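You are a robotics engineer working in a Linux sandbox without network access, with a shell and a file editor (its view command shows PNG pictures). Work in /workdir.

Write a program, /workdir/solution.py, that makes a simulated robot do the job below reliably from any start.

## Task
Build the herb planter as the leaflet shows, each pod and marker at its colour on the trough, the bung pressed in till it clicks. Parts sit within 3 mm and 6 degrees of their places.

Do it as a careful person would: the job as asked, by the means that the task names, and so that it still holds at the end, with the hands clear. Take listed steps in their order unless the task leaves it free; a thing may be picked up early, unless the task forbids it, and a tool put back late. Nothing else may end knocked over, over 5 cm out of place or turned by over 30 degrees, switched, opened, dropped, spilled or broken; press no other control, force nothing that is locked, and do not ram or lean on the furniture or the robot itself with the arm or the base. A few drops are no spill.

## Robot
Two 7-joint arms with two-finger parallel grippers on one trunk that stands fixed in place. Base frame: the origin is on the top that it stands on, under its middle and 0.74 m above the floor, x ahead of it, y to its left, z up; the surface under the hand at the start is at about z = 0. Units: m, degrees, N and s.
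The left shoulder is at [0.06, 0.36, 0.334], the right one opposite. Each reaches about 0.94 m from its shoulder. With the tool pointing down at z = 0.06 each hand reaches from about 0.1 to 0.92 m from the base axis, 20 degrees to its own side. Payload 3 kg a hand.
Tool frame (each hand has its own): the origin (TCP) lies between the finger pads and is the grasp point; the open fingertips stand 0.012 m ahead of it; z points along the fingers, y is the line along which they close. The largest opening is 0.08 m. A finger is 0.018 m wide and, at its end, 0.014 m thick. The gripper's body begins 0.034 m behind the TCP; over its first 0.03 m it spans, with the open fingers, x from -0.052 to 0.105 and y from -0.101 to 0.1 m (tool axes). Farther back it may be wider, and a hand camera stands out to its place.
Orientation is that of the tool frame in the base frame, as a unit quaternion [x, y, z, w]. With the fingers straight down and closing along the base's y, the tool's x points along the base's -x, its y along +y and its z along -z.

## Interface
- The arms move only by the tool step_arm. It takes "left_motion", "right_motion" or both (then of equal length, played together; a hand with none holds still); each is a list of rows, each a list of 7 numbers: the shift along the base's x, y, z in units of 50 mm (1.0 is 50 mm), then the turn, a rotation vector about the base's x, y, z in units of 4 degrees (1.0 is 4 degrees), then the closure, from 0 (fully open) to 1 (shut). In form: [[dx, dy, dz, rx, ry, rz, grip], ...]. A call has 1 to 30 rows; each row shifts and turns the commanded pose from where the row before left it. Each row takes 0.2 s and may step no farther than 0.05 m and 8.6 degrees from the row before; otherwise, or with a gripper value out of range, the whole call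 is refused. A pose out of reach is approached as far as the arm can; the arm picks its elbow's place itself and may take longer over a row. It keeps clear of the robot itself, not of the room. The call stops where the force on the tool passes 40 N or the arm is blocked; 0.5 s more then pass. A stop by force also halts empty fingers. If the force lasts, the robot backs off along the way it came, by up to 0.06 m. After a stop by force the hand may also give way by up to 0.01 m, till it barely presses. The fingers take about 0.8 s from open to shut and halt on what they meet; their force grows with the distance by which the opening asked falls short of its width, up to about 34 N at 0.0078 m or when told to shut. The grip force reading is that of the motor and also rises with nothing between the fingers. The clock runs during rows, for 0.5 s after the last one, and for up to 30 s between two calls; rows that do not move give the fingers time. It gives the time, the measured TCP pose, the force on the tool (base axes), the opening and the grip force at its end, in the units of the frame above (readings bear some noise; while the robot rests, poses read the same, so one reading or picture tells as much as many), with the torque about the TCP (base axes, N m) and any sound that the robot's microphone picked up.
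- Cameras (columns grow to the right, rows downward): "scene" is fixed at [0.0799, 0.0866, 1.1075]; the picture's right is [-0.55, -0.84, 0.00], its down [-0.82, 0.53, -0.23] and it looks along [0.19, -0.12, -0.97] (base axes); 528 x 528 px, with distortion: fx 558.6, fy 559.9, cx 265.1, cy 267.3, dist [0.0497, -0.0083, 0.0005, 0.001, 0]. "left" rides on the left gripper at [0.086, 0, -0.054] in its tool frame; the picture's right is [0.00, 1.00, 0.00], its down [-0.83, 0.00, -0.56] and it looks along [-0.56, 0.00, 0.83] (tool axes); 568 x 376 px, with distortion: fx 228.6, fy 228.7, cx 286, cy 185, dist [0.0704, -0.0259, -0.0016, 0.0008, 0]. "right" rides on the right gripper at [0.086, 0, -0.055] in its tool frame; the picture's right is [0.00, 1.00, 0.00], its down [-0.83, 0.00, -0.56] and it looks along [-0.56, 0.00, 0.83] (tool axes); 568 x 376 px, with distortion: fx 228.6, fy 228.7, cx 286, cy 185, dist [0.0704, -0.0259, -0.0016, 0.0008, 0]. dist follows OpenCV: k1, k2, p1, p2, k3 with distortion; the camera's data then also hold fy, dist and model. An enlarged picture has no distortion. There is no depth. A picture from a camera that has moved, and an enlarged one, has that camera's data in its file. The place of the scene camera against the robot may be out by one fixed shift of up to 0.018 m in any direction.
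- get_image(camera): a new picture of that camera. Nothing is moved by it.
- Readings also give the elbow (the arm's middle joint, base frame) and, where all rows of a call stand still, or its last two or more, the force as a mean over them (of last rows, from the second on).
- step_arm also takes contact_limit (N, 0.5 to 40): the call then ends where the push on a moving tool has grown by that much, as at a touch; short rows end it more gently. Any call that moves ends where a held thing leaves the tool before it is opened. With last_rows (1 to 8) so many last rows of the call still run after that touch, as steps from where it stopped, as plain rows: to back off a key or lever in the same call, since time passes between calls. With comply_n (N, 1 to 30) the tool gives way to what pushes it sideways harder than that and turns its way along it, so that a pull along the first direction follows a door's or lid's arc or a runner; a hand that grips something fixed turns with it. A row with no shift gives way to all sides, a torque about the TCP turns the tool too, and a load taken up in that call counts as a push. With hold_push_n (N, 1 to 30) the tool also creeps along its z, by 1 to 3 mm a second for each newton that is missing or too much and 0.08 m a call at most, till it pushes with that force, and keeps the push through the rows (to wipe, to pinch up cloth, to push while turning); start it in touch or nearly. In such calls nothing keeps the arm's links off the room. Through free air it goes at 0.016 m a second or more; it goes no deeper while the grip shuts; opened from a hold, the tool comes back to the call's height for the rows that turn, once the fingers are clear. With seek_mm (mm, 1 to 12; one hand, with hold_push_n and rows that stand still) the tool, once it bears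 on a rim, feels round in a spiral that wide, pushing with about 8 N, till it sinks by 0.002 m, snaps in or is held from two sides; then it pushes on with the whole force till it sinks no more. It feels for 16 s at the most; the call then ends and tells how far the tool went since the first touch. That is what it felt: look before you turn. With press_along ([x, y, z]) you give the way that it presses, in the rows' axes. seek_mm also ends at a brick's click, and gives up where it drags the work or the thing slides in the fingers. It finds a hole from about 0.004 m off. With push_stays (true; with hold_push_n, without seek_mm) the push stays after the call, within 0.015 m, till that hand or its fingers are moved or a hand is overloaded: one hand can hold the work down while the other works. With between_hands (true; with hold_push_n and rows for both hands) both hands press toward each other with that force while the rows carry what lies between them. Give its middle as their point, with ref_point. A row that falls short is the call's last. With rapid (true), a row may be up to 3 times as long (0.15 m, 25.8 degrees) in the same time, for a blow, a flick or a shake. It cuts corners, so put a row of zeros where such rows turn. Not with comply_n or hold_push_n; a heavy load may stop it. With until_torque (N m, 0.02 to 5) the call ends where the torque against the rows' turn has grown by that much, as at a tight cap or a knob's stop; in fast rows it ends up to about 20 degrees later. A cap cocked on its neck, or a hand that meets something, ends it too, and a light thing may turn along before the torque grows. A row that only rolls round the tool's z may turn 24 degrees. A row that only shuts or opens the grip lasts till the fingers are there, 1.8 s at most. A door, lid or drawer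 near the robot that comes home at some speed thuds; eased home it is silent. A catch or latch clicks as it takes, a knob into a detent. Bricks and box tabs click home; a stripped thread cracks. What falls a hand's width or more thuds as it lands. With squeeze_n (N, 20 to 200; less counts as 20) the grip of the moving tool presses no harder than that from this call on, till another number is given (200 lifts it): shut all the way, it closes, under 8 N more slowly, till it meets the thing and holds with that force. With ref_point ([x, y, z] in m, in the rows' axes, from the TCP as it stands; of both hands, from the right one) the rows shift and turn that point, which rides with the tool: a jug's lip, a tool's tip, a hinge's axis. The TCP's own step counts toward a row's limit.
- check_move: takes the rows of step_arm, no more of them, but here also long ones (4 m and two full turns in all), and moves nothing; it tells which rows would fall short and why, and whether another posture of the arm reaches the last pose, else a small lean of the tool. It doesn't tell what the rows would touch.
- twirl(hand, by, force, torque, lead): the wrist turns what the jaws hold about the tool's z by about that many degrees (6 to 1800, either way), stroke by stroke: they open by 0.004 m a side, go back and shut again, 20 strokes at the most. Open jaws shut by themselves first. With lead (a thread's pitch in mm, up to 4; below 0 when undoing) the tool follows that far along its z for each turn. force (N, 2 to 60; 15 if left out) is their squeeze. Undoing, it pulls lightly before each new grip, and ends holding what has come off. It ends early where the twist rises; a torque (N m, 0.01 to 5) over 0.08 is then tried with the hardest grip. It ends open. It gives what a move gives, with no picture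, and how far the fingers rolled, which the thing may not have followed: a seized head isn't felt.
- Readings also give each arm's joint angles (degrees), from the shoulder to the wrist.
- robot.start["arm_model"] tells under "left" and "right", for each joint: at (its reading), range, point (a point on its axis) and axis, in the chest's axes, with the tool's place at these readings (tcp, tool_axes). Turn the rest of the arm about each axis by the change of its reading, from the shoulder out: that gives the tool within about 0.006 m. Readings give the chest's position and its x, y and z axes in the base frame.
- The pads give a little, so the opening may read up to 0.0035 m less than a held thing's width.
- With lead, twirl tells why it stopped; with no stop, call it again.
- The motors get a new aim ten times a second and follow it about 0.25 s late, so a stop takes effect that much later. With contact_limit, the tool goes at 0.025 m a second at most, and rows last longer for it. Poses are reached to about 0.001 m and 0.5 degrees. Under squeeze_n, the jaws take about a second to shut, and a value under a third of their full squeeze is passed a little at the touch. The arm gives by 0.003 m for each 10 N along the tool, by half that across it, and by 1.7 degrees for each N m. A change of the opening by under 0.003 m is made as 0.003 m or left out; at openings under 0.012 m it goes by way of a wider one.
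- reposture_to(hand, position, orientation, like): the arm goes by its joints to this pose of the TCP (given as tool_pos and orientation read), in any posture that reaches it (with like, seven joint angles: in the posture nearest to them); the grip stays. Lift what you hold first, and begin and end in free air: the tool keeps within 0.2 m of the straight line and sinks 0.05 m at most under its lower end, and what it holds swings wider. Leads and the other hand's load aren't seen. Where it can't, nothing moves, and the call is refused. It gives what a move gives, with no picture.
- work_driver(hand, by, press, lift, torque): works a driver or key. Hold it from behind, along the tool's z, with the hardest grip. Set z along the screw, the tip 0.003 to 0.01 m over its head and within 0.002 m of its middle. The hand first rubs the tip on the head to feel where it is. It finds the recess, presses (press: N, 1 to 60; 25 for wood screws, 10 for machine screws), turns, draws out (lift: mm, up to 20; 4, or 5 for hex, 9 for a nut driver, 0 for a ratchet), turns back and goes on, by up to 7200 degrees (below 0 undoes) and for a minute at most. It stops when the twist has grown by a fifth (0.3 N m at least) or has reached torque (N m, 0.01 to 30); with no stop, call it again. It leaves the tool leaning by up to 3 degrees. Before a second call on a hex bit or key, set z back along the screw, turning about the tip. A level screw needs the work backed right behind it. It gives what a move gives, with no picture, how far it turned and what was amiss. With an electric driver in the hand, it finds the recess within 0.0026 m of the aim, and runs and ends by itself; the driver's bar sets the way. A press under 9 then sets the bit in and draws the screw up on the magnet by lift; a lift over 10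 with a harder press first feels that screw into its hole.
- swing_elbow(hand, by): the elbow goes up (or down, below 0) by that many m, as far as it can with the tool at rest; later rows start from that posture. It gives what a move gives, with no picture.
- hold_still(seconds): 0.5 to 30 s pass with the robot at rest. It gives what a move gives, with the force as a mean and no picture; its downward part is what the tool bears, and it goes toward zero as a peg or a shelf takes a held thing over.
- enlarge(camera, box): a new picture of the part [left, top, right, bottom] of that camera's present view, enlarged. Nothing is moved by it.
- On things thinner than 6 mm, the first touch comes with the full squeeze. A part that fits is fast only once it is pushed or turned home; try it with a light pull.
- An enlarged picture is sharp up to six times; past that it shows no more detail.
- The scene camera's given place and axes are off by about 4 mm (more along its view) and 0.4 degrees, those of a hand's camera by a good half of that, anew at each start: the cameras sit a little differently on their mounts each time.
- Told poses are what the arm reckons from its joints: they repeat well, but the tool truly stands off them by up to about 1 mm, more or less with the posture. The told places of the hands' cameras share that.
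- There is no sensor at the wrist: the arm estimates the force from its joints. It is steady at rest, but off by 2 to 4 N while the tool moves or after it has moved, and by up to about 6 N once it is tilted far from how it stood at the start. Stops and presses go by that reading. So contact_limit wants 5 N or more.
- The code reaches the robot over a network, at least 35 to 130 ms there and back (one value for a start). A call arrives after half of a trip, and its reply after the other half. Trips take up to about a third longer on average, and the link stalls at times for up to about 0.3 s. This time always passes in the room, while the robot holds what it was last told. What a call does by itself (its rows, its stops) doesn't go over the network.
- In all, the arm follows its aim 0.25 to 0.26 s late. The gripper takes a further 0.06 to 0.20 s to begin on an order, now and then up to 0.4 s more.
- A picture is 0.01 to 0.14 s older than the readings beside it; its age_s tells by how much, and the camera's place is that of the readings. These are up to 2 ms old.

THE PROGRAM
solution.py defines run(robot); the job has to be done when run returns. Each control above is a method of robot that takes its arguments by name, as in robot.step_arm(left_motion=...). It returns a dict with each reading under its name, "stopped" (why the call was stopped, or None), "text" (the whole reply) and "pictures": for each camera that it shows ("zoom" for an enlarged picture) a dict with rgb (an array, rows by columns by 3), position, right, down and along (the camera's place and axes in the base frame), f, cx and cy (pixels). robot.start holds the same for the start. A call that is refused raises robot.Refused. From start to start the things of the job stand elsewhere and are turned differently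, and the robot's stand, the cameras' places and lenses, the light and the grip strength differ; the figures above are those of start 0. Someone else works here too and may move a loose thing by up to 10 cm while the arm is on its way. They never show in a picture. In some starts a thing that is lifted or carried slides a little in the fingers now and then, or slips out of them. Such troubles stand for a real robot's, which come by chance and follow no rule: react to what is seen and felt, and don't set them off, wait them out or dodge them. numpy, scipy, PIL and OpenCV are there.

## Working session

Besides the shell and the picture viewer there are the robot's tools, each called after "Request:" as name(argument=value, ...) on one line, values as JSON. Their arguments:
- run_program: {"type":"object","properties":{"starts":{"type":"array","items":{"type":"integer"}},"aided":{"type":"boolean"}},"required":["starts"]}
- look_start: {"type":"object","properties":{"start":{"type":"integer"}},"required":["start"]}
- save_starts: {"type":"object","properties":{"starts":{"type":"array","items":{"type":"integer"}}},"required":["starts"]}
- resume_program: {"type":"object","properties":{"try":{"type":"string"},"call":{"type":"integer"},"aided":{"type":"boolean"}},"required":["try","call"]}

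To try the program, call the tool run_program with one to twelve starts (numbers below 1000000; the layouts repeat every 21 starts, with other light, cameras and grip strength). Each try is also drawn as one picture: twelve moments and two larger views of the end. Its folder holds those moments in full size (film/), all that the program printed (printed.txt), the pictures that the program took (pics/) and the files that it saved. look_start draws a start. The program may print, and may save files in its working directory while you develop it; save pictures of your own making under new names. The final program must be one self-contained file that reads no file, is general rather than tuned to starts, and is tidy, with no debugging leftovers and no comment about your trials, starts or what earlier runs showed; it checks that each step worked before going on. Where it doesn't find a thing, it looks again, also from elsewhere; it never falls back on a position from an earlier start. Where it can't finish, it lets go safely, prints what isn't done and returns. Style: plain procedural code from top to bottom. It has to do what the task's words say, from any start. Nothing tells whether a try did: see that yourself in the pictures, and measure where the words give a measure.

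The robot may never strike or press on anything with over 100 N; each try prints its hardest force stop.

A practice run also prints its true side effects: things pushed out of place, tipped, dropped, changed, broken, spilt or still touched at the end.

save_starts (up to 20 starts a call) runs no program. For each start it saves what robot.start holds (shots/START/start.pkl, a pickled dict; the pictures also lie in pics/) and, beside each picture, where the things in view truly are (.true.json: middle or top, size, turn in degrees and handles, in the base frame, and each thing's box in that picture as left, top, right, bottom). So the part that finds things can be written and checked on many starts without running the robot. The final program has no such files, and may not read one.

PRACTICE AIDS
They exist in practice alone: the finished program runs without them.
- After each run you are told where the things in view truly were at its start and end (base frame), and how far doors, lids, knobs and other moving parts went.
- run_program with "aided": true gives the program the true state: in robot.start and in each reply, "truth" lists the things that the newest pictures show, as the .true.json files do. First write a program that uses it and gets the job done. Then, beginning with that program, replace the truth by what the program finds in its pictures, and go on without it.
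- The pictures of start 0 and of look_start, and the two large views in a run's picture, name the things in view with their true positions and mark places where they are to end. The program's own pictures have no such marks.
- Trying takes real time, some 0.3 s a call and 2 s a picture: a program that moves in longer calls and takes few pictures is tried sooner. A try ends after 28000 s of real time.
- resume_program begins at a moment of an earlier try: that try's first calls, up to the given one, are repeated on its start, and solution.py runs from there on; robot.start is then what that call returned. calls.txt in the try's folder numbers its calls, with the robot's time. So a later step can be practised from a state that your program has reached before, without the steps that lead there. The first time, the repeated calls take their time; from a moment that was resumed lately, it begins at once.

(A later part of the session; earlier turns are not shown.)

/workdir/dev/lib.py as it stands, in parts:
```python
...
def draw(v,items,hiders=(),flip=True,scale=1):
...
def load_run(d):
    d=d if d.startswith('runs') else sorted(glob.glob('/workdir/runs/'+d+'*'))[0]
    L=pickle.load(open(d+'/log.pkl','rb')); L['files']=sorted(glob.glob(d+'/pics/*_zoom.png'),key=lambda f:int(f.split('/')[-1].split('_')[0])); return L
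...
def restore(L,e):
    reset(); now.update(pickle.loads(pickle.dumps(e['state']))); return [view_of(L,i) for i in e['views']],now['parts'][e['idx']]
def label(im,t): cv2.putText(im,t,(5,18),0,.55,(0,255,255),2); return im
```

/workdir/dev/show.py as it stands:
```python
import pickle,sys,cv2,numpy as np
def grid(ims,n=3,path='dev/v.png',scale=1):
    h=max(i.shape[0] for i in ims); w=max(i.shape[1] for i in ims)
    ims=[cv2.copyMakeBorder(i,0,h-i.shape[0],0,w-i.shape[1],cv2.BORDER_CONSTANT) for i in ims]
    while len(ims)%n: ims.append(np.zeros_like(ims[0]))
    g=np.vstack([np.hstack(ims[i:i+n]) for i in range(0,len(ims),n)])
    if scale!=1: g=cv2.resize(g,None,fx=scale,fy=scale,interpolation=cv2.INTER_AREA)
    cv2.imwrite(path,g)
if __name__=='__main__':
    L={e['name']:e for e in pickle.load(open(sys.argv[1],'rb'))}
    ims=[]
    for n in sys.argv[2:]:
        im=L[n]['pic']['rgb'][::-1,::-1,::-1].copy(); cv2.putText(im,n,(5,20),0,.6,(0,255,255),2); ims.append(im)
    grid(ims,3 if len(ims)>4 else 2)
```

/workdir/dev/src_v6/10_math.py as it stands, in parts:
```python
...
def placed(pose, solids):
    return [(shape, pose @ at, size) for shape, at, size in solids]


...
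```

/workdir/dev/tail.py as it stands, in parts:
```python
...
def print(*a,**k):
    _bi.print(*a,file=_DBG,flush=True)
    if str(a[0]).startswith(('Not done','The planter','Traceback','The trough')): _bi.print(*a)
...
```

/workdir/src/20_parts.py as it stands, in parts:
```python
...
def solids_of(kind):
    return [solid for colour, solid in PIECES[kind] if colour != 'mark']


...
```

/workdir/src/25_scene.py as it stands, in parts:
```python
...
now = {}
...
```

Request:
run_program(starts=[30,34,42,43,44,45,46,47,48,49,50,51])

```text
start 30: the program ran to its end; ended at 1047 s after 557 calls; force stops 0; side effects: none; picture: runs/034_start30/film.png
truly, at the start (base frame, m): herb planter trough middle [0.362, -0.175, 0.041], turned -89.0 degrees; pot plate middle [0.248, -0.177, 0.018], turned -89.0 degrees; pot basket middle [0.181, -0.42, 0.022], turned -41.0 degrees; seedling dome middle [0.284, -0.525, 0.037], turned -95.0 degrees; basil pod middle [0.341, 0.05, 0.042], turned -89.0 degrees; basil marker middle [0.305, 0.114, 0.034], turned -89.0 degrees; pot basket middle [0.351, -0.409, 0.038], turned -129.0 degrees; seedling dome middle [0.366, -0.547, 0.037], turned -8.0 degrees; thyme pod middle [0.469, 0.028, 0.042], turned 80.0 degrees; thyme marker middle [0.36, 0.115, 0.034], turned -89.0 degrees; pot basket middle [0.456, -0.409, 0.038], turned -89.0 degrees; seedling dome middle [0.515, -0.523, 0.037], turned 16.0 degrees; chives pod middle [0.17, -0.035, 0.016], turned -92.0 degrees; chives marker middle [0.25, 0.114, 0.034], turned -89.0 degrees; gauge tube middle [0.265, 0.179, 0.052], turned -89.0 degrees; level float middle [0.33, 0.18, 0.06], turned -89.0 degrees
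truly, at the end (base frame, m): herb planter trough middle [0.362, -0.175, 0.041], turned -89.0 degrees; pot plate middle [0.37, -0.175, 0.074], turned -89.0 degrees; pot basket middle [0.371, -0.241, 0.063], turned 106.0 degrees; seedling dome middle [0.371, -0.241, 0.108], turned -35.0 degrees; basil pod middle [0.369, -0.11, 0.071], turned -119.0 degrees; basil marker middle [0.322, -0.11, 0.079], turned -89.0 degrees; pot basket middle [0.37, -0.175, 0.063], turned -76.0 degrees; seedling dome middle [0.37, -0.175, 0.108], turned 7.0 degrees; thyme pod middle [0.369, -0.175, 0.071], turned 32.0 degrees; thyme marker middle [0.323, -0.175, 0.079], turned -89.0 degrees; pot basket middle [0.37, -0.109, 0.063], turned -53.0 degrees; seedling dome middle [0.37, -0.109, 0.108], turned 95.0 degrees; chives pod middle [0.372, -0.241, 0.071], turned 147.0 degrees; chives marker middle [0.324, -0.241, 0.079], turned -89.0 degrees; gauge tube middle [0.333, -0.297, 0.06], turned 46.0 degrees; level float middle [0.333, -0.297, 0.068], turned -40.0 degrees
The planter is built.

start 34: the program ran to its end; ended at 998 s after 513 calls; force stops 0; side effects: none; picture: runs/034_start34/film.png
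truly, at the start (base frame, m): herb planter trough middle [0.355, -0.123, 0.041], turned -89.0 degrees; pot plate middle [0.241, -0.125, 0.018], turned -89.0 degrees; pot basket middle [0.267, -0.36, 0.038], turned -89.0 degrees; seedling dome middle [0.236, -0.446, 0.037], turned 128.0 degrees; basil pod middle [0.367, 0.11, 0.042], turned -114.0 degrees; basil marker middle [0.295, 0.166, 0.034], turned -89.0 degrees; pot basket middle [0.359, -0.358, 0.038], turned -89.0 degrees; seedling dome middle [0.358, -0.481, 0.037], turned 57.0 degrees; thyme pod middle [0.434, 0.127, 0.042], turned 77.0 degrees; thyme marker middle [0.35, 0.167, 0.034], turned -89.0 degrees; pot basket middle [0.468, -0.333, 0.038], turned 159.0 degrees; seedling dome middle [0.458, -0.508, 0.037], turned -66.0 degrees; chives pod middle [0.22, 0.045, 0.042], turned 150.0 degrees; chives marker middle [0.24, 0.165, 0.034], turned -89.0 degrees; gauge tube middle [0.254, 0.23, 0.052], turned -89.0 degrees; level float middle [0.319, 0.231, 0.06], turned -89.0 degrees
truly, at the end (base frame, m): herb planter trough middle [0.355, -0.123, 0.041], turned -89.0 degrees; pot plate middle [0.363, -0.123, 0.074], turned -89.0 degrees; pot basket middle [0.365, -0.189, 0.063], turned -88.0 degrees; seedling dome middle [0.365, -0.19, 0.108], turned -177.0 degrees; basil pod middle [0.361, -0.056, 0.071], turned -134.0 degrees; basil marker middle [0.315, -0.058, 0.079], turned -89.0 degrees; pot basket middle [0.364, -0.123, 0.063], turned -49.0 degrees; seedling dome middle [0.364, -0.122, 0.108], turned 142.0 degrees; thyme pod middle [0.363, -0.123, 0.071], turned 64.0 degrees; thyme marker middle [0.316, -0.124, 0.079], turned -89.0 degrees; pot basket middle [0.362, -0.057, 0.063], turned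 -130.0 degrees; seedling dome middle [0.361, -0.056, 0.108], turned 20.0 degrees; chives pod middle [0.365, -0.189, 0.071], turned 176.0 degrees; chives marker middle [0.318, -0.189, 0.079], turned -89.0 degrees; gauge tube middle [0.328, -0.245, 0.06], turned 44.0 degrees; level float middle [0.327, -0.245, 0.068], turned 74.0 degrees
The planter is built.

start 42: the program ran to its end; ended at 866 s after 471 calls; force stops 0; side effects: none; picture: runs/034_start42/film.png
truly, at the start (base frame, m): herb planter trough middle [0.348, -0.083, 0.041], turned -87.0 degrees; pot plate middle [0.204, -0.101, 0.018], turned 79.0 degrees; pot basket middle [0.291, -0.34, 0.038], turned -77.0 degrees; seedling dome middle [0.258, -0.475, 0.037], turned 178.0 degrees; basil pod middle [0.319, 0.141, 0.042], turned -87.0 degrees; basil marker middle [0.28, 0.204, 0.034], turned -87.0 degrees; pot basket middle [0.221, -0.335, 0.038], turned 93.0 degrees; seedling dome middle [0.358, -0.452, 0.037], turned -9.0 degrees; thyme pod middle [0.46, 0.18, 0.042], turned -155.0 degrees; thyme marker middle [0.335, 0.207, 0.034], turned -87.0 degrees; pot basket middle [0.37, -0.299, 0.038], turned 141.0 degrees; seedling dome middle [0.489, -0.418, 0.037], turned -102.0 degrees; chives pod middle [0.254, 0.062, 0.042], turned -102.0 degrees; chives marker middle [0.225, 0.201, 0.034], turned -87.0 degrees; gauge tube middle [0.237, 0.267, 0.052], turned -87.0 degrees; level float middle [0.302, 0.27, 0.06], turned -87.0 degrees
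truly, at the end (base frame, m): herb planter trough middle [0.348, -0.083, 0.041], turned -87.0 degrees; pot plate middle [0.356, -0.083, 0.074], turned 93.0 degrees; pot basket middle [0.356, -0.082, 0.063], turned -75.0 degrees; seedling dome middle [0.359, -0.149, 0.108], turned -127.0 degrees; basil pod middle [0.352, -0.016, 0.071], turned -77.0 degrees; basil marker middle [0.305, -0.019, 0.079], turned -87.0 degrees; pot basket middle [0.359, -0.149, 0.063], turned 140.0 degrees; seedling dome middle [0.355, -0.082, 0.108], turned 42.0 degrees; thyme pod middle [0.356, -0.081, 0.071], turned -172.0 degrees; thyme marker middle [0.309, -0.085, 0.079], turned -87.0 degrees; pot basket middle [0.352, -0.016, 0.063], turned 165.0 degrees; seedling dome middle [0.352, -0.016, 0.108], turned -34.0 degrees; chives pod middle [0.36, -0.148, 0.071], turned -90.0 degrees; chives marker middle [0.312, -0.15, 0.079], turned -87.0 degrees; gauge tube middle [0.324, -0.205, 0.06], turned 1.0 degrees; level float middle [0.325, -0.205, 0.068], turned -86.0 degrees
The planter is built.

start 43: the program ran to its end; ended at 937 s after 489 calls; force stops 0; side effects: none; picture: runs/034_start43/film.png
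truly, at the start (base frame, m): herb planter trough middle [0.364, -0.108, 0.041], turned -88.0 degrees; pot plate middle [0.25, -0.111, 0.018], turned -88.0 degrees; pot basket middle [0.278, -0.346, 0.038], turned -88.0 degrees; seedling dome middle [0.242, -0.441, 0.037], turned 42.0 degrees; basil pod middle [0.368, 0.099, 0.042], turned -30.0 degrees; basil marker middle [0.301, 0.18, 0.034], turned -88.0 degrees; pot basket middle [0.459, -0.417, 0.038], turned -15.0 degrees; seedling dome middle [0.378, -0.509, 0.034], turned 9.0 degrees; thyme pod middle [0.473, 0.15, 0.042], turned -86.0 degrees; thyme marker middle [0.356, 0.182, 0.034], turned -88.0 degrees; pot basket middle [0.45, -0.322, 0.038], turned -15.0 degrees; seedling dome middle [0.471, -0.506, 0.034], turned 17.0 degrees; chives pod middle [0.228, 0.051, 0.042], turned 66.0 degrees; chives marker middle [0.246, 0.179, 0.034], turned -88.0 degrees; gauge tube middle [0.259, 0.244, 0.052], turned -88.0 degrees; level float middle [0.324, 0.246, 0.06], turned -88.0 degrees
truly, at the end (base frame, m): herb planter trough middle [0.363, -0.108, 0.041], turned -88.0 degrees; pot plate middle [0.371, -0.108, 0.074], turned -88.0 degrees; pot basket middle [0.373, -0.174, 0.063], turned -92.0 degrees; seedling dome middle [0.373, -0.175, 0.108], turned 105.0 degrees; basil pod middle [0.368, -0.042, 0.071], turned -37.0 degrees; basil marker middle [0.322, -0.043, 0.079], turned -88.0 degrees; pot basket middle [0.369, -0.042, 0.063], turned -11.0 degrees; seedling dome middle [0.371, -0.107, 0.108], turned 132.0 degrees; thyme pod middle [0.371, -0.108, 0.071], turned -50.0 degrees; thyme marker middle [0.324, -0.109, 0.079], turned -88.0 degrees; pot basket middle [0.371, -0.107, 0.063], turned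 37.0 degrees; seedling dome middle [0.369, -0.042, 0.108], turned 136.0 degrees; chives pod middle [0.374, -0.173, 0.071], turned 43.0 degrees; chives marker middle [0.327, -0.175, 0.079], turned -88.0 degrees; gauge tube middle [0.337, -0.23, 0.06], turned 92.0 degrees; level float middle [0.337, -0.23, 0.068], turned -64.0 degrees
The planter is built.

start 44: the program ran to its end; ended at 914 s after 502 calls; force stops 0; side effects: none; picture: runs/034_start44/film.png
truly, at the start (base frame, m): herb planter trough middle [0.362, -0.133, 0.041], turned -91.0 degrees; pot plate middle [0.258, -0.112, 0.018], turned -96.0 degrees; pot basket middle [0.264, -0.366, 0.038], turned -91.0 degrees; seedling dome middle [0.265, -0.494, 0.037], turned 121.0 degrees; basil pod middle [0.35, 0.092, 0.042], turned -91.0 degrees; basil marker middle [0.316, 0.158, 0.034], turned -91.0 degrees; pot basket middle [0.356, -0.368, 0.038], turned -91.0 degrees; seedling dome middle [0.354, -0.463, 0.037], turned -91.0 degrees; thyme pod middle [0.456, 0.076, 0.042], turned -26.0 degrees; thyme marker middle [0.371, 0.157, 0.034], turned -91.0 degrees; pot basket middle [0.485, -0.365, 0.038], turned 149.0 degrees; seedling dome middle [0.447, -0.54, 0.033], turned 36.0 degrees; chives pod middle [0.223, 0.087, 0.042], turned 69.0 degrees; chives marker middle [0.261, 0.159, 0.034], turned -91.0 degrees; gauge tube middle [0.278, 0.224, 0.052], turned -91.0 degrees; level float middle [0.343, 0.223, 0.06], turned -91.0 degrees
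truly, at the end (base frame, m): herb planter trough middle [0.362, -0.133, 0.041], turned -91.0 degrees; pot plate middle [0.37, -0.134, 0.074], turned -91.0 degrees; pot basket middle [0.368, -0.199, 0.063], turned -102.0 degrees; seedling dome middle [0.368, -0.199, 0.108], turned 162.0 degrees; basil pod middle [0.372, -0.067, 0.071], turned -79.0 degrees; basil marker middle [0.324, -0.066, 0.079], turned -91.0 degrees; pot basket middle [0.37, -0.134, 0.063], turned -42.0 degrees; seedling dome middle [0.37, -0.133, 0.108], turned -13.0 degrees; thyme pod middle [0.37, -0.133, 0.071], turned -49.0 degrees; thyme marker middle [0.323, -0.132, 0.079], turned -91.0 degrees; pot basket middle [0.371, -0.068, 0.063], turned -135.0 degrees; seedling dome middle [0.372, -0.067, 0.108], turned 142.0 degrees; chives pod middle [0.369, -0.199, 0.071], turned -18.0 degrees; chives marker middle [0.322, -0.198, 0.079], turned -91.0 degrees; gauge tube middle [0.33, -0.253, 0.06], turned 36.0 degrees; level float middle [0.33, -0.254, 0.068], turned -73.0 degrees
The planter is built.

start 45: the program ran to its end; ended at 972 s after 523 calls; force stops 0; side effects: none; picture: runs/034_start45/film.png
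truly, at the start (base frame, m): herb planter trough middle [0.362, 0.001, 0.041], turned -89.0 degrees; pot plate middle [0.248, -0.002, 0.018], turned -89.0 degrees; pot basket middle [0.248, -0.241, 0.038], turned 85.0 degrees; seedling dome middle [0.24, -0.349, 0.037], turned -83.0 degrees; basil pod middle [0.338, 0.225, 0.042], turned -89.0 degrees; basil marker middle [0.302, 0.289, 0.034], turned -89.0 degrees; pot basket middle [0.351, -0.21, 0.038], turned -97.0 degrees; seedling dome middle [0.369, -0.329, 0.037], turned -89.0 degrees; thyme pod middle [0.482, 0.238, 0.042], turned -60.0 degrees; thyme marker middle [0.357, 0.291, 0.034], turned -89.0 degrees; pot basket middle [0.438, -0.254, 0.038], turned 8.0 degrees; seedling dome middle [0.521, -0.366, 0.034], turned -23.0 degrees; chives pod middle [0.213, 0.228, 0.042], turned -39.0 degrees; chives marker middle [0.247, 0.288, 0.034], turned -89.0 degrees; gauge tube middle [0.26, 0.354, 0.052], turned -89.0 degrees; level float middle [0.325, 0.355, 0.06], turned -89.0 degrees
truly, at the end (base frame, m): herb planter trough middle [0.362, 0.001, 0.041], turned -89.0 degrees; pot plate middle [0.37, 0.002, 0.074], turned -89.0 degrees; pot basket middle [0.371, -0.065, 0.063], turned 106.0 degrees; seedling dome middle [0.372, -0.065, 0.108], turned -14.0 degrees; basil pod middle [0.368, 0.068, 0.071], turned -87.0 degrees; basil marker middle [0.321, 0.066, 0.079], turned -89.0 degrees; pot basket middle [0.37, 0.001, 0.063], turned -102.0 degrees; seedling dome middle [0.37, 0.002, 0.108], turned -25.0 degrees; thyme pod middle [0.37, 0.002, 0.071], turned -159.0 degrees; thyme marker middle [0.323, 0.001, 0.079], turned -89.0 degrees; pot basket middle [0.368, 0.068, 0.063], turned 47.0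 degrees; seedling dome middle [0.368, 0.068, 0.108], turned 63.0 degrees; chives pod middle [0.371, -0.064, 0.071], turned -90.0 degrees; chives marker middle [0.324, -0.065, 0.079], turned -89.0 degrees; gauge tube middle [0.334, -0.12, 0.06], turned -16.0 degrees; level float middle [0.334, -0.12, 0.068], turned 111.0 degrees
The planter is built.

start 46: the program ran to its end; ended at 1302 s after 652 calls; force stops 1, the hardest at 40 N; side effects: none; picture: runs/034_start46/film.png
truly, at the start (base frame, m): herb planter trough middle [0.308, -0.08, 0.041], turned -90.0 degrees; pot plate middle [0.194, -0.08, 0.018], turned -90.0 degrees; pot basket middle [0.22, -0.325, 0.038], turned -173.0 degrees; seedling dome middle [0.161, -0.44, 0.037], turned 2.0 degrees; basil pod middle [0.29, 0.145, 0.042], turned -90.0 degrees; basil marker middle [0.255, 0.21, 0.034], turned -90.0 degrees; pot basket middle [0.307, -0.315, 0.038], turned -90.0 degrees; seedling dome middle [0.269, -0.481, 0.034], turned -12.0 degrees; thyme pod middle [0.441, 0.188, 0.042], turned 0.0 degrees; thyme marker middle [0.31, 0.21, 0.034], turned -90.0 degrees; pot basket middle [0.383, -0.302, 0.038], turned -65.0 degrees; seedling dome middle [0.446, -0.415, 0.037], turned 79.0 degrees; chives pod middle [0.197, 0.086, 0.042], turned 35.0 degrees; chives marker middle [0.2, 0.21, 0.034], turned -90.0 degrees; gauge tube middle [0.215, 0.275, 0.052], turned -90.0 degrees; level float middle [0.28, 0.275, 0.06], turned -90.0 degrees
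truly, at the end (base frame, m): herb planter trough middle [0.301, -0.074, 0.041], turned -88.0 degrees; pot plate middle [0.309, -0.074, 0.074], turned -88.0 degrees; pot basket middle [0.312, -0.139, 0.063], turned -148.0 degrees; seedling dome middle [0.312, -0.138, 0.108], turned -9.0 degrees; basil pod middle [0.307, -0.008, 0.071], turned -120.0 degrees; basil marker middle [0.26, -0.009, 0.079], turned -88.0 degrees; pot basket middle [0.309, -0.074, 0.063], turned -128.0 degrees; seedling dome middle [0.309, -0.074, 0.108], turned 123.0 degrees; thyme pod middle [0.308, -0.073, 0.071], turned -24.0 degrees; thyme marker middle [0.263, -0.075, 0.079], turned -88.0 degrees; pot basket middle [0.308, -0.007, 0.063], turned 19.0 degrees; seedling dome middle [0.307, -0.008, 0.108], turned 114.0 degrees; chives pod middle [0.312, -0.139, 0.071], turned -61.0 degrees; chives marker middle [0.264, -0.141, 0.079], turned -88.0 degrees; gauge tube middle [0.275, -0.196, 0.06], turned -12.0 degrees; level float middle [0.275, -0.196, 0.068], turned 78.0 degrees
The planter is built.

start 47: the program ran to its end; ended at 941 s after 516 calls; force stops 0; side effects: none; picture: runs/034_start47/film.png
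truly, at the start (base frame, m): herb planter trough middle [0.353, -0.109, 0.041], turned -87.0 degrees; pot plate middle [0.216, -0.12, 0.018], turned -110.0 degrees; pot basket middle [0.313, -0.334, 0.038], turned -165.0 degrees; seedling dome middle [0.218, -0.514, 0.032], turned -12.0 degrees; basil pod middle [0.323, 0.115, 0.042], turned -87.0 degrees; basil marker middle [0.285, 0.178, 0.034], turned -87.0 degrees; pot basket middle [0.271, -0.423, 0.038], turned -75.0 degrees; seedling dome middle [0.377, -0.486, 0.037], turned 52.0 degrees; thyme pod middle [0.398, 0.119, 0.042], turned -87.0 degrees; thyme marker middle [0.34, 0.181, 0.034], turned -87.0 degrees; pot basket middle [0.468, -0.322, 0.038], turned 89.0 degrees; seedling dome middle [0.486, -0.422, 0.037], turned 34.0 degrees; chives pod middle [0.226, 0.081, 0.042], turned -70.0 degrees; chives marker middle [0.23, 0.175, 0.034], turned -87.0 degrees; gauge tube middle [0.242, 0.241, 0.052], turned -87.0 degrees; level float middle [0.307, 0.244, 0.06], turned -87.0 degrees
truly, at the end (base frame, m): herb planter trough middle [0.351, -0.107, 0.041], turned -87.0 degrees; pot plate middle [0.359, -0.107, 0.074], turned -87.0 degrees; pot basket middle [0.359, -0.107, 0.063], turned -135.0 degrees; seedling dome middle [0.363, -0.172, 0.108], turned 66.0 degrees; basil pod middle [0.356, -0.04, 0.071], turned -120.0 degrees; basil marker middle [0.309, -0.042, 0.079], turned -87.0 degrees; pot basket middle [0.363, -0.172, 0.063], turned -100.0 degrees; seedling dome middle [0.36, -0.107, 0.108], turned 138.0 degrees; thyme pod middle [0.36, -0.106, 0.071], turned -88.0 degrees; thyme marker middle [0.313, -0.109, 0.079], turned -87.0 degrees; pot basket middle [0.356, -0.041, 0.063],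 turned 135.0 degrees; seedling dome middle [0.356, -0.04, 0.108], turned 63.0 degrees; chives pod middle [0.362, -0.171, 0.071], turned -146.0 degrees; chives marker middle [0.316, -0.174, 0.079], turned -87.0 degrees; gauge tube middle [0.327, -0.229, 0.06], turned 92.0 degrees; level float middle [0.327, -0.229, 0.068], turned -68.0 degrees
The planter is built.

start 48: the program ran to its end; ended at 1080 s after 543 calls; force stops 0; side effects: none; picture: runs/034_start48/film.png
truly, at the start (base frame, m): herb planter trough middle [0.289, -0.176, 0.041], turned -87.0 degrees; pot plate middle [0.157, -0.114, 0.018], turned -88.0 degrees; pot basket middle [0.186, -0.359, 0.038], turned 76.0 degrees; basil pod middle [0.26, 0.048, 0.042], turned -87.0 degrees; basil marker middle [0.222, 0.111, 0.034], turned -87.0 degrees; pot basket middle [0.3, -0.41, 0.038], turned -87.0 degrees; seedling dome middle [0.305, -0.505, 0.037], turned -87.0 degrees; thyme pod middle [0.405, 0.064, 0.042], turned -14.0 degrees; thyme marker middle [0.277, 0.114, 0.034], turned -87.0 degrees; pot basket middle [0.439, -0.386, 0.038], turned -69.0 degrees; chives pod middle [0.185, 0.044, 0.042], turned -87.0 degrees; chives marker middle [0.167, 0.109, 0.034], turned -87.0 degrees; gauge tube middle [0.179, 0.174, 0.052], turned -87.0 degrees; level float middle [0.244, 0.178, 0.06], turned -87.0 degrees; lamp post middle [0.347, 0.118, 0.095], turned -87.0 degrees; lamp post middle [0.343, 0.183, 0.095], turned -87.0 degrees
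truly, at the end (base frame, m): herb planter trough middle [0.289, -0.175, 0.041], turned -87.0 degrees; pot plate middle [0.297, -0.175, 0.074], turned -87.0 degrees; pot basket middle [0.301, -0.241, 0.063], turned 148.0 degrees; seedling dome middle [0.297, -0.175, 0.108], turned 74.0 degrees; basil pod middle [0.295, -0.109, 0.071], turned -114.0 degrees; basil marker middle [0.247, -0.111, 0.079], turned 93.0 degrees; pot basket middle [0.297, -0.175, 0.063], turned -79.0 degrees; seedling dome middle [0.301, -0.241, 0.108], turned -29.0 degrees; thyme pod middle [0.298, -0.175, 0.071], turned 36.0 degrees; thyme marker middle [0.251, -0.177, 0.079], turned -87.0 degrees; pot basket middle [0.294, -0.109, 0.063], turned -40.0 degrees; seedling dome middle [0.294, -0.108, 0.108], turned -9.0 degrees; chives pod middle [0.301, -0.241, 0.071], turned -90.0 degrees; chives marker middle [0.254, -0.243, 0.079], turned -87.0 degrees; gauge tube middle [0.265, -0.298, 0.06], turned 107.0 degrees; level float middle [0.265, -0.297, 0.068], turned 125.0 degrees
The planter is built.

start 49: the program ran to its end; ended at 1019 s after 524 calls; force stops 0; side effects: none; picture: runs/034_start49/film.png
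truly, at the start (base frame, m): herb planter trough middle [0.362, -0.143, 0.041], turned -90.0 degrees; pot plate middle [0.221, -0.165, 0.018], turned 65.0 degrees; pot basket middle [0.289, -0.375, 0.038], turned -102.0 degrees; seedling dome middle [0.264, -0.526, 0.037], turned 123.0 degrees; basil pod middle [0.344, 0.082, 0.042], turned -90.0 degrees; basil marker middle [0.309, 0.147, 0.034], turned -90.0 degrees; pot basket middle [0.362, -0.378, 0.038], turned -90.0 degrees; seedling dome middle [0.37, -0.493, 0.037], turned 17.0 degrees; thyme pod middle [0.464, 0.087, 0.042], turned -157.0 degrees; thyme marker middle [0.364, 0.147, 0.034], turned -90.0 degrees; pot basket middle [0.493, -0.392, 0.038], turned 94.0 degrees; seedling dome middle [0.53, -0.495, 0.033], turned 140.0 degrees; chives pod middle [0.248, 0.01, 0.042], turned -27.0 degrees; chives marker middle [0.254, 0.147, 0.034], turned -90.0 degrees; gauge tube middle [0.268, 0.212, 0.052], turned -90.0 degrees; level float middle [0.333, 0.212, 0.06], turned -90.0 degrees
truly, at the end (base frame, m): herb planter trough middle [0.362, -0.137, 0.041], turned -90.0 degrees; pot plate middle [0.37, -0.138, 0.074], turned 90.0 degrees; pot basket middle [0.371, -0.204, 0.063], turned -76.0 degrees; seedling dome middle [0.37, -0.203, 0.108], turned 174.0 degrees; basil pod middle [0.37, -0.071, 0.071], turned -79.0 degrees; basil marker middle [0.323, -0.072, 0.079], turned -90.0 degrees; pot basket middle [0.371, -0.138, 0.063], turned -37.0 degrees; seedling dome middle [0.371, -0.138, 0.108], turned 35.0 degrees; thyme pod middle [0.37, -0.138, 0.071], turned -152.0 degrees; thyme marker middle [0.323, -0.137, 0.079], turned -90.0 degrees; pot basket middle [0.371, -0.071, 0.063], turned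 126.0 degrees; seedling dome middle [0.371, -0.071, 0.108], turned 170.0 degrees; chives pod middle [0.37, -0.203, 0.071], turned 3.0 degrees; chives marker middle [0.323, -0.203, 0.079], turned -90.0 degrees; gauge tube middle [0.332, -0.258, 0.06], turned 100.0 degrees; level float middle [0.333, -0.258, 0.068], turned 152.0 degrees
The planter is built.

start 50: the program ran to its end; ended at 1056 s after 530 calls; force stops 0; side effects: none; picture: runs/034_start50/film.png
truly, at the start (base frame, m): herb planter trough middle [0.354, -0.04, 0.041], turned -87.0 degrees; pot plate middle [0.24, -0.046, 0.018], turned -87.0 degrees; pot basket middle [0.263, -0.272, 0.038], turned -34.0 degrees; seedling dome middle [0.227, -0.433, 0.033], turned 88.0 degrees; basil pod middle [0.288, 0.164, 0.042], turned -133.0 degrees; basil marker middle [0.285, 0.247, 0.034], turned -87.0 degrees; pot basket middle [0.376, -0.298, 0.038], turned 88.0 degrees; seedling dome middle [0.371, -0.408, 0.037], turned -134.0 degrees; thyme pod middle [0.473, 0.17, 0.042], turned 17.0 degrees; thyme marker middle [0.34, 0.25, 0.034], turned -87.0 degrees; pot basket middle [0.457, -0.27, 0.038], turned -87.0 degrees; seedling dome middle [0.495, -0.399, 0.037], turned -59.0 degrees; chives pod middle [0.226, 0.124, 0.042], turned 90.0 degrees; chives marker middle [0.23, 0.244, 0.034], turned -87.0 degrees; gauge tube middle [0.241, 0.309, 0.052], turned -87.0 degrees; level float middle [0.306, 0.313, 0.06], turned -87.0 degrees
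truly, at the end (base frame, m): herb planter trough middle [0.353, -0.042, 0.041], turned -87.0 degrees; pot plate middle [0.361, -0.041, 0.074], turned -87.0 degrees; pot basket middle [0.365, -0.107, 0.063], turned -18.0 degrees; seedling dome middle [0.365, -0.107, 0.108], turned 113.0 degrees; basil pod middle [0.358, 0.025, 0.071], turned -135.0 degrees; basil marker middle [0.31, 0.022, 0.079], turned -87.0 degrees; pot basket middle [0.362, -0.041, 0.063], turned 110.0 degrees; seedling dome middle [0.361, -0.04, 0.108], turned -128.0 degrees; thyme pod middle [0.362, -0.041, 0.071], turned 36.0 degrees; thyme marker middle [0.314, -0.044, 0.079], turned -86.0 degrees; pot basket middle [0.358, 0.025, 0.063], turned -43.0 degrees; seedling dome middle [0.357, 0.025, 0.108], turned 15.0 degrees; chives pod middle [0.366, -0.107, 0.071], turned 35.0 degrees; chives marker middle [0.318, -0.11, 0.079], turned -87.0 degrees; gauge tube middle [0.33, -0.165, 0.06], turned -12.0 degrees; level float middle [0.331, -0.165, 0.068], turned 106.0 degrees
The planter is built.

start 51: the program ran to its end; ended at 1026 s after 532 calls; force stops 0; side effects: none; picture: runs/034_start51/film.png
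truly, at the start (base frame, m): herb planter trough middle [0.362, -0.175, 0.041], turned -89.0 degrees; pot plate middle [0.248, -0.177, 0.018], turned -89.0 degrees; pot basket middle [0.181, -0.42, 0.022], turned -41.0 degrees; seedling dome middle [0.284, -0.525, 0.037], turned -95.0 degrees; basil pod middle [0.341, 0.05, 0.042], turned -89.0 degrees; basil marker middle [0.305, 0.114, 0.034], turned -89.0 degrees; pot basket middle [0.351, -0.409, 0.038], turned -129.0 degrees; thyme pod middle [0.469, 0.028, 0.042], turned 80.0 degrees; thyme marker middle [0.36, 0.115, 0.034], turned -89.0 degrees; pot basket middle [0.456, -0.409, 0.038], turned -89.0 degrees; seedling dome middle [0.515, -0.523, 0.037], turned 16.0 degrees; chives pod middle [0.17, -0.035, 0.016], turned -92.0 degrees; chives marker middle [0.25, 0.114, 0.034], turned -89.0 degrees; gauge tube middle [0.265, 0.179, 0.052], turned -89.0 degrees; level float middle [0.33, 0.18, 0.06], turned -89.0 degrees; lamp post middle [0.43, 0.116, 0.095], turned -89.0 degrees
truly, at the end (base frame, m): herb planter trough middle [0.362, -0.175, 0.041], turned -89.0 degrees; pot plate middle [0.37, -0.174, 0.074], turned -89.0 degrees; pot basket middle [0.371, -0.24, 0.063], turned 107.0 degrees; seedling dome middle [0.371, -0.24, 0.108], turned -28.0 degrees; basil pod middle [0.369, -0.109, 0.071], turned -106.0 degrees; basil marker middle [0.322, -0.109, 0.079], turned -89.0 degrees; pot basket middle [0.37, -0.174, 0.063], turned -78.0 degrees; seedling dome middle [0.37, -0.174, 0.108], turned 59.0 degrees; thyme pod middle [0.37, -0.174, 0.071], turned 90.0 degrees; thyme marker middle [0.323, -0.175, 0.079], turned -89.0 degrees; pot basket middle [0.369, -0.108, 0.063], turned -35.0 degrees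; seedling dome middle [0.369, -0.108, 0.108], turned 43.0 degrees; chives pod middle [0.371, -0.24, 0.071], turned -170.0 degrees; chives marker middle [0.324, -0.241, 0.079], turned -89.0 degrees; gauge tube middle [0.334, -0.296, 0.06], turned 34.0 degrees; level float middle [0.333, -0.296, 0.068], turned -32.0 degrees
The planter is built.
```

```bash
cd /workdir; cat dev/sum.sh; for d in runs/034_*; do echo "## $d"; grep -h "Setback\|passed its\|Traceback\|LOST\|would meet\|blocked" $d/debug.txt | cut -c1-200; done
```

```text
#!/bin/bash
# anomalies of runs
for d in "$@"; do f=$d/debug.txt; [ -f $f ] || f=$d/printed.txt; echo "--- $d"; grep -E "Setback|SLID|examine|STAGE|NO PLAN|search|found|regain|set down|glide|reposture|push moved|OFF|limit|left the tool|thud|Error|out of reach|LOST|Not done" $f | grep -v "push moved .* 30\.\|F .* 29\.\|F .* 30\." | cut -c1-${W:-170}; done
## runs/034_start30
[ 209  38]      stopped: None {'right hand out of reach, approached as far as the arm can': "row 7 (row 7: the arm would meet the robot's body; short by 0.005 m and 0.0 degrees)"}
Setback: the right hand was held up on its way down.
[ 240  38]      stopped: None {'left hand out of reach, approached as far as the arm can': 'row 4 (row 4: the arm would meet the other arm; short by 0.021 m and 3.0 degrees)'}
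Setback: the left arm found no free way.
## runs/034_start34
Setback: the plate is not where it was.
## runs/034_start42
## runs/034_start43
## runs/034_start44
Setback: the plate is not where it was.
## runs/034_start45
Setback: the bung is not where it was.
## runs/034_start46
Setback: the basket is not where it was.
[ 689 120]      stopped: None {'right hand out of reach, approached as far as the arm can': "row 5 (row 5: the arm would meet the robot's body; short by 0.004 m and 0.0 degrees)"}
Setback: the right hand was held up on its way down.
Setback: the bung stuck 7 mm short of its seat.
Setback: the trough was not where it had been.
Setback: the bung stuck 8 mm short of its seat.
Setback: the trough was not where it had been.
[1067 168]      stopped: stopped in row 12 (left hand): the force on the tool passed its limit at 40 N (the readings are from after the stop) {'heard': 'snap'}
## runs/034_start47
Setback: the basket is not where it was.
## runs/034_start48
## runs/034_start49
Setback: the basket is not where it was.
## runs/034_start50
Setback: the dome is not where it was.
## runs/034_start51
```

View /workdir/runs/034_start46/film.png

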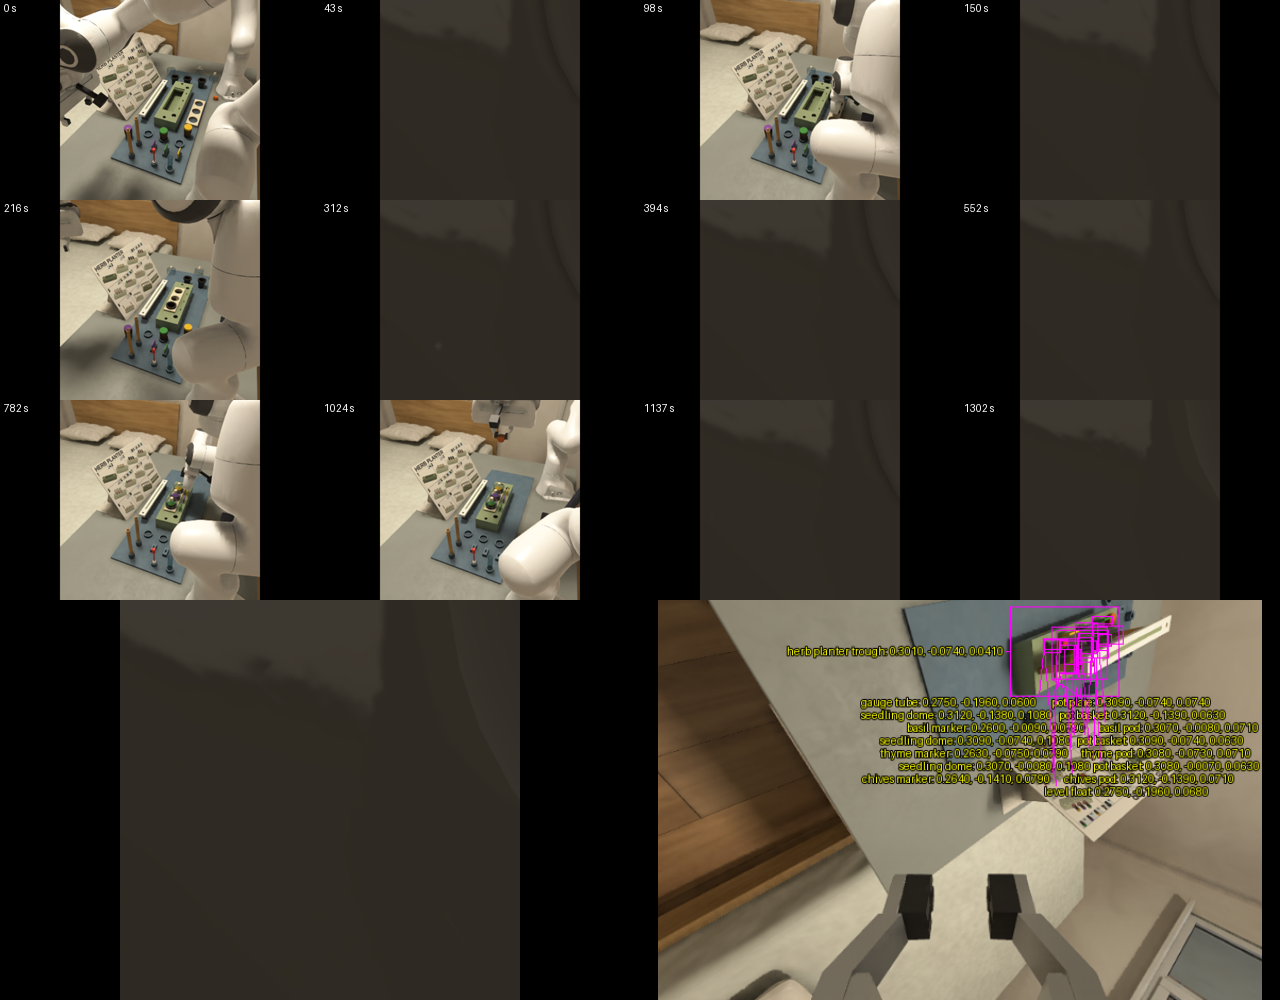

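```bash
cd /workdir; awk '/== bung/{p=1} /== tube/{p=0} p' runs/034_start46/debug.txt | cut -c1-200; echo; grep -n "trough 0" runs/034_start49/debug.txt | awk '{gsub(/[\[\]]/," "); if ($(NF-3)^2+$(NF-2)^2>3) print}'; grep -n "push moved" runs/034_start49/debug.txt
```

```text
[ 751 127] == bung: left cost 71 lean 30 yaw 82 at [ 117. -250.   21.  180.   22.] STAGE (28s)
[ 786 128]    refit 0.46 (was 0.44) [0.73 0.35 1.09] tilt 180.0 free 0.46/178.9
[ 791 129]    refit 0.47 (was 0.44) [-0.07  0.5   0.61] tilt 179.9 free 0.47/179.1
[ 802 129]    held 19.3 [-0.08  0.02  0.32 -0.06  0.03 -0.1 ]
[ 807 130]    in hand 0.57 bottom [-0.15 -0.36  0.34] top [-0.22 -0.42  0.38] turn [ 0.19 -0.21 -0.05] 
[ 813 131]    in hand 0.58 bottom [-0.04  0.    0.03] top [-0.08 -0.    0.05] turn [ 0.01 -0.13 -0.  ] 
[ 817 131]    sink left 0.2 F [1.4 2.4 2.3] off [ 0.28 -0.8 ] at [282.96  29.48  30.62] open 19.3
[ 821 131] == bung: right cost 27 lean 45 yaw 150 at [ 339. -354.   25.   90.   60.]  (1s)
[ 833 132]    refit 0.43 (was 0.44) [-2.72 -3.02  0.14] tilt 90.1 free 0.40/89.7
[ 838 133]    refit 0.46 (was 0.44) [0.15 0.21 0.03] tilt 90.2 free 0.46/89.9
[ 849 133]    held 26.5 [-0.    0.03 -0.17  0.11  0.1  -0.08]
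[ 857 135]    in hand 0.47 bottom [ 0.9  -0.61 -0.82] top [ 0.96 -0.83 -0.89] turn [-0.37 -0.25  0.5 ] 
[ 857 135]    trough 0.60 [-1.67 -1.1   2.03 -0.14]
[ 861 137]    in hand 0.43 bottom [-0.12 -0.02  0.15] top [-0.1   0.02  0.13] turn [ 0.08 -0.08 -0.08] 
[ 861 137]    trough 0.39 [0.11 2.61 0.35 0.02]
[ 863 139]    in hand 0.43 bottom [-0.01  0.08 -0.08] top [ 0.    0.04 -0.09] turn [-0.08 -0.06  0.07] 
[ 863 139]    trough 0.37 [ 0.24  7.5  -0.43  0.66]
[ 866 141]    in hand 0.43 bottom [ 0.06 -0.   -0.03] top [ 0.05  0.01 -0.02] turn [ 0.03  0.04 -0.03] 
[ 866 141]    trough 0.35 [-2.11  4.69  0.21  0.57]
[ 871 141]      stopped: stopped in row 10 (right hand): touch 
[ 871 141]    sink left 8.1 F [ 1.7 -2.8  0.1] off [-0.24 -0.08] at [-120.93  -30.22   72.05] open 26.5
[ 872 141]    push moved [0.  0.1 0. ] F [ 0.  -5.6  9.8]
[ 874 141]      stopped: stopped in row 4 (right hand): touch 
[ 874 141]    sink left 8.1 F [ 1.7 -2.3  0.7] off [0. 0.] at [-121.03  -30.21   72.05] open 26.5
[ 891 141]      stopped: None {'the right tool went since the first touch': [0.0026, 0.0002, -0.0003]}
[ 891 141]    push moved [ 2.8  0.3 -0.4] F [ 1.4 -0.8  8.1]
[ 892 141]      stopped: stopped in row 5 (right hand): touch 
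[ 892 141]    sink left 7.5 F [ 1.9 -3.6 -0.4] off [ 0.3 -0.8] at [-120.39  -27.17   71.44] open 26.5
Setback: the bung stuck 7 mm short of its seat.
[ 896 143]    in hand 0.47 bottom [-0.22 -0.01 -0.23] top [-0.19 -0.01 -0.26] turn [ 0.   -0.12 -0.  ] 
[ 896 143]    trough 0.19 [0. 0. 0. 0.]
[ 896 144]    trough 0.20 [0. 0. 0. 0.]
[ 896 144] regain
[ 904 146]   trough now [302.52 -76.45   2.88   0.02 -88.56]
Setback: the trough was not where it had been.
[ 917 148]    in hand 0.48 bottom [ 0.08 -0.06 -0.05] top [ 0.07 -0.05 -0.03] turn [ 0.03  0.05 -0.02] 
[ 917 148]    trough 0.67 [-4.66 -0.08 -0.3  -0.06]
[ 921 150]    in hand 0.46 bottom [-0.16 -0.05  0.18] top [-0.13 -0.04  0.15] turn [ 0.02 -0.12 -0.02] 
[ 921 150]    trough 0.37 [-1.    2.62  0.06 -0.2 ]
[ 923 152]    in hand 0.44 bottom [ 0.09  0.05 -0.13] top [ 0.09  0.04 -0.14] turn [-0.02 -0.01  0.02] 
[ 923 152]    trough 0.35 [-3.39  4.51 -0.31  0.83]
[ 925 154]    in hand 0.46 bottom [-0.02  0.05  0.01] top [-0.02  0.06  0.02] turn [ 0.01  0.01 -0.02] 
[ 925 154]    trough 0.36 [ 1.23  4.39 -0.3   0.06]
[ 930 154]      stopped: stopped in row 9 (right hand): touch 
[ 930 154]    sink left 8.2 F [ 1.  -2.4  1.1] off [-0.19  0.08] at [-121.09  -30.14   72.16] open 26.5
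[ 932 154]    push moved [0.  0.1 0. ] F [-0.4 -5.5 10.5]
[ 934 154]      stopped: stopped in row 5 (right hand): touch 
[ 934 154]    sink left 8.1 F [ 1.  -2.5  0.6] off [0.  0.1] at [-121.22  -30.08   72.07] open 26.5
[ 951 154]      stopped: None {'the right tool went since the first touch': [0.0027, 0.0005, -0.0003]}
[ 951 154]    push moved [ 2.8  0.6 -0.2] F [1.9 0.2 6.8]
[ 952 154]      stopped: stopped in row 5 (right hand): touch 
[ 952 154]    sink left 7.8 F [ 1.2 -3.7 -0.2] off [ 0.4 -1. ] at [-120.83  -26.89   71.73] open 26.5
Setback: the bung stuck 8 mm short of its seat.
[ 954 154] set down
[ 960 155]    in hand 0.42 bottom [ 1.96 -0.16  3.17] top [ 1.94 -0.02  3.19] turn [ 0.27  0.07 -0.28] 
[ 966 156]    in hand 0.31 bottom [-1.65 -0.07 -0.2 ] top [-1.82 -0.01 -0.03] turn [ 0.13  0.68 -0.12] 
[ 968 157]    in hand 0.30 bottom [ 0.03  0.   -0.02] top [ 0.04 -0.03 -0.03] turn [-0.07 -0.03  0.07] 
[ 971 157]      stopped: stopped in row 8 (right hand): touch 
[ 971 157]    sink left 1.9 F [-1.4 -2.6 -0.2] off [0.33 0.31] at [289.73 -33.74  13.04] open 26.2
[ 975 157] == bung: left cost 14 lean 0 yaw 150 at [ 289. -359.   11.    0.   -0.]  (1s)
[ 989 158]    refit 0.43 (was 0.44) [1.69 0.07 3.42] tilt 0.0 free 0.43/0.3
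[ 994 159]    refit 0.50 (was 0.44) [ 1.07 -0.64 -2.63] tilt 0.0 free 0.50/0.3
[1005 159]    held 26.5 [-0.26  0.    0.04  0.   -0.04 -0.09]
[1010 161]    in hand 0.49 bottom [-0.74 -0.35  0.11] top [-0.49 -0.34  0.12] turn [ 0.03 -0.7  -0.  ] 
[1010 161]    trough 0.10 [0. 0. 0. 0.]
[1010 162]    trough 0.18 [0. 0. 0. 0.]
[1010 162] regain
[1014 162]    reposture True [ 18.   2.  35. 102.  11.  86.  51.] [ 38.   2.  14. 102.  12.  86.  50.]
[1015 164]   trough now [302.33 -73.32   0.95   0.   -88.45]
Setback: the trough was not where it had been.
[1027 166]    in hand 0.44 bottom [ 0.05  0.01 -0.02] top [ 0.04  0.   -0.02] turn [-0.01  0.02  0.  ] 
[1027 166]    trough 0.73 [0.67 0.09 0.17 0.03]
[1030 168]    in hand 0.40 bottom [ 0.2   0.01 -0.12] top [ 0.17  0.   -0.12] turn [-0.02  0.07 -0.  ] 
[1030 168]    trough 0.53 [ 0.1  -0.49 -0.18 -0.03]
[1034 168]      stopped: stopped in row 11 (left hand): touch 
[1034 168]    sink left 7.0 F [-0.9 -1.  -0.1] off [ 0.41 -0.37] at [-120.69  -29.61   71.05] open 26.5
[1035 168]    push moved [ 0.   0.1 -0.1] F [-2.9  2.6 10.5]
[1037 168]      stopped: stopped in row 5 (left hand): touch 
[1037 168]    sink left 7.0 F [-0.5 -0.9 -0.8] off [0. 0.] at [-120.79  -29.6    71.05] open 26.5
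[1046 168]      stopped: stopped in row 3 (left hand): it sank and bears again, or is held from two sides {'the left tool went since the first touch': [-0.0011, -0.0004, -0.0027]}
[1046 168]    push moved [-1.3 -0.5 -2.7] F [-1.2 -1.3 -1.2]
[1047 168]      stopped: stopped in row 5 (left hand): touch 
[1047 168]    sink left 4.3 F [-0.7 -1.4 -0.7] off [0.  0.1] at [-120.66  -30.98   68.35] open 26.7
[1064 168]      stopped: stopped in row 14 (left hand): touch 
[1064 168]    sink left 4.5 F [-1.6  0.6 -0.8] off [-0.19 -0.28] at  open 0.0
[1067 168]      stopped: stopped in row 12 (left hand): the force on the tool passed its limit at 40 N (the readings are from after the stop) {'heard': 'snap'}
[1067 168]    push moved [ 0.2  0.6 -4.5] F [-1.3  0.3 -0.8]

19:  138  23     trough 0.63  -4.4  -0.02 -0.04  0.19 
61:  310  49     trough 0.67   2.31 -0.19  1.63  0.06 
171:  686 112     trough 0.77  -0.29 -1.71 -0.3   0.05 
210:  821 127     trough 0.72  -4.03  0.46 -0.95 -0.23 
222:  870 134     trough 0.72   2.72 -1.42  0.82  0.02 
13:[ 115  22]    push moved [ 0.6 -0.6 -0.7] F [-1.1  5.   9.2]
17:[ 132  22]    push moved [ 0.2  3.9 -5.7] F [0.4 3.3 1.2]
156:[ 630 107]    push moved [ 0.  -0.1 -0.1] F [-0.4  2.1  9.7]
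160:[ 644 107]    push moved [ -7.3   1.1 -15.6] F [ 6.8 -7.9  9.7]
178:[ 698 116]    push moved [  0.1  -0.1 -10.8] F [0.8 0.2 1.5]
194:[ 754 123]    push moved [ 0.1  0.  -0.1] F [-2.2  2.1 10.1]
198:[ 765 123]    push moved [ 0.2  0.3 -3.4] F [0.7 0.9 0.8]
204:[ 787 123]    push moved [ 0.2  0.6 -4. ] F [-0.3  1.8  3.4]
```

```bash
cd /workdir; cat dev/ov2.py; cat > dev/t3.py <<'P'
exec(open('/workdir/dev/lib.py').read())
L=load_run(sys.argv[1]); want=[int(x) for x in sys.argv[2:]]
ims=[]
for e in L['fits']:
    if e['tag']=='trough' and e['views'][-1]+1 in want:
        V,part=restore(L,e)
        hiders=[s for o in now['parts'] if o['pose'] is not None for s in placed(o['pose'],solids_of(o['kind']))]
        for v in V: ims.append(label(draw(v,[('trough',e['result'][1])],hiders,flip=False),str(v['id']+1)))
grid(ims,2)
P
python3 dev/t3.py 034_start46 135 137 139; python3 -c "
import cv2; print(cv2.imread('/workdir/dev/v.png').shape)"
```

```text
exec(open('/workdir/dev/lib.py').read())
ims=[]; cache={}
for a in sys.argv[1:]:
    r,i=a.split(':'); L=cache.setdefault(r,None) or load_run(r); cache[r]=L
    i=int(i)-1; E=[e for e in L['fits'] if e['views'][-1:]==[i] or (i in e['views'] and e['tag']!='refit')]
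    reset(); now.update(L['world']); v=view_of(L,i); items=[]
    for e in E[-2:]:
        restore(L,e); items.append(('trough',e['result'][1]) if e['tag']=='trough' else (e['kind'],e['result'][1] if 'result' in e else e['pose']))
    ims.append(label(draw(v,items),a+' '+' '.join(e['tag'] for e in E[-2:])))
grid(ims,3 if len(ims)>4 else 2)
(800, 1600, 3)Traceback (most recent call last):
  File "/workdir/dev/t3.py", line 5, in <module>
    if e['tag']=='trough' and e['views'][-1]+1 in want:
                              ~~~~~~~~~~^^^^
IndexError: list index out of range
```

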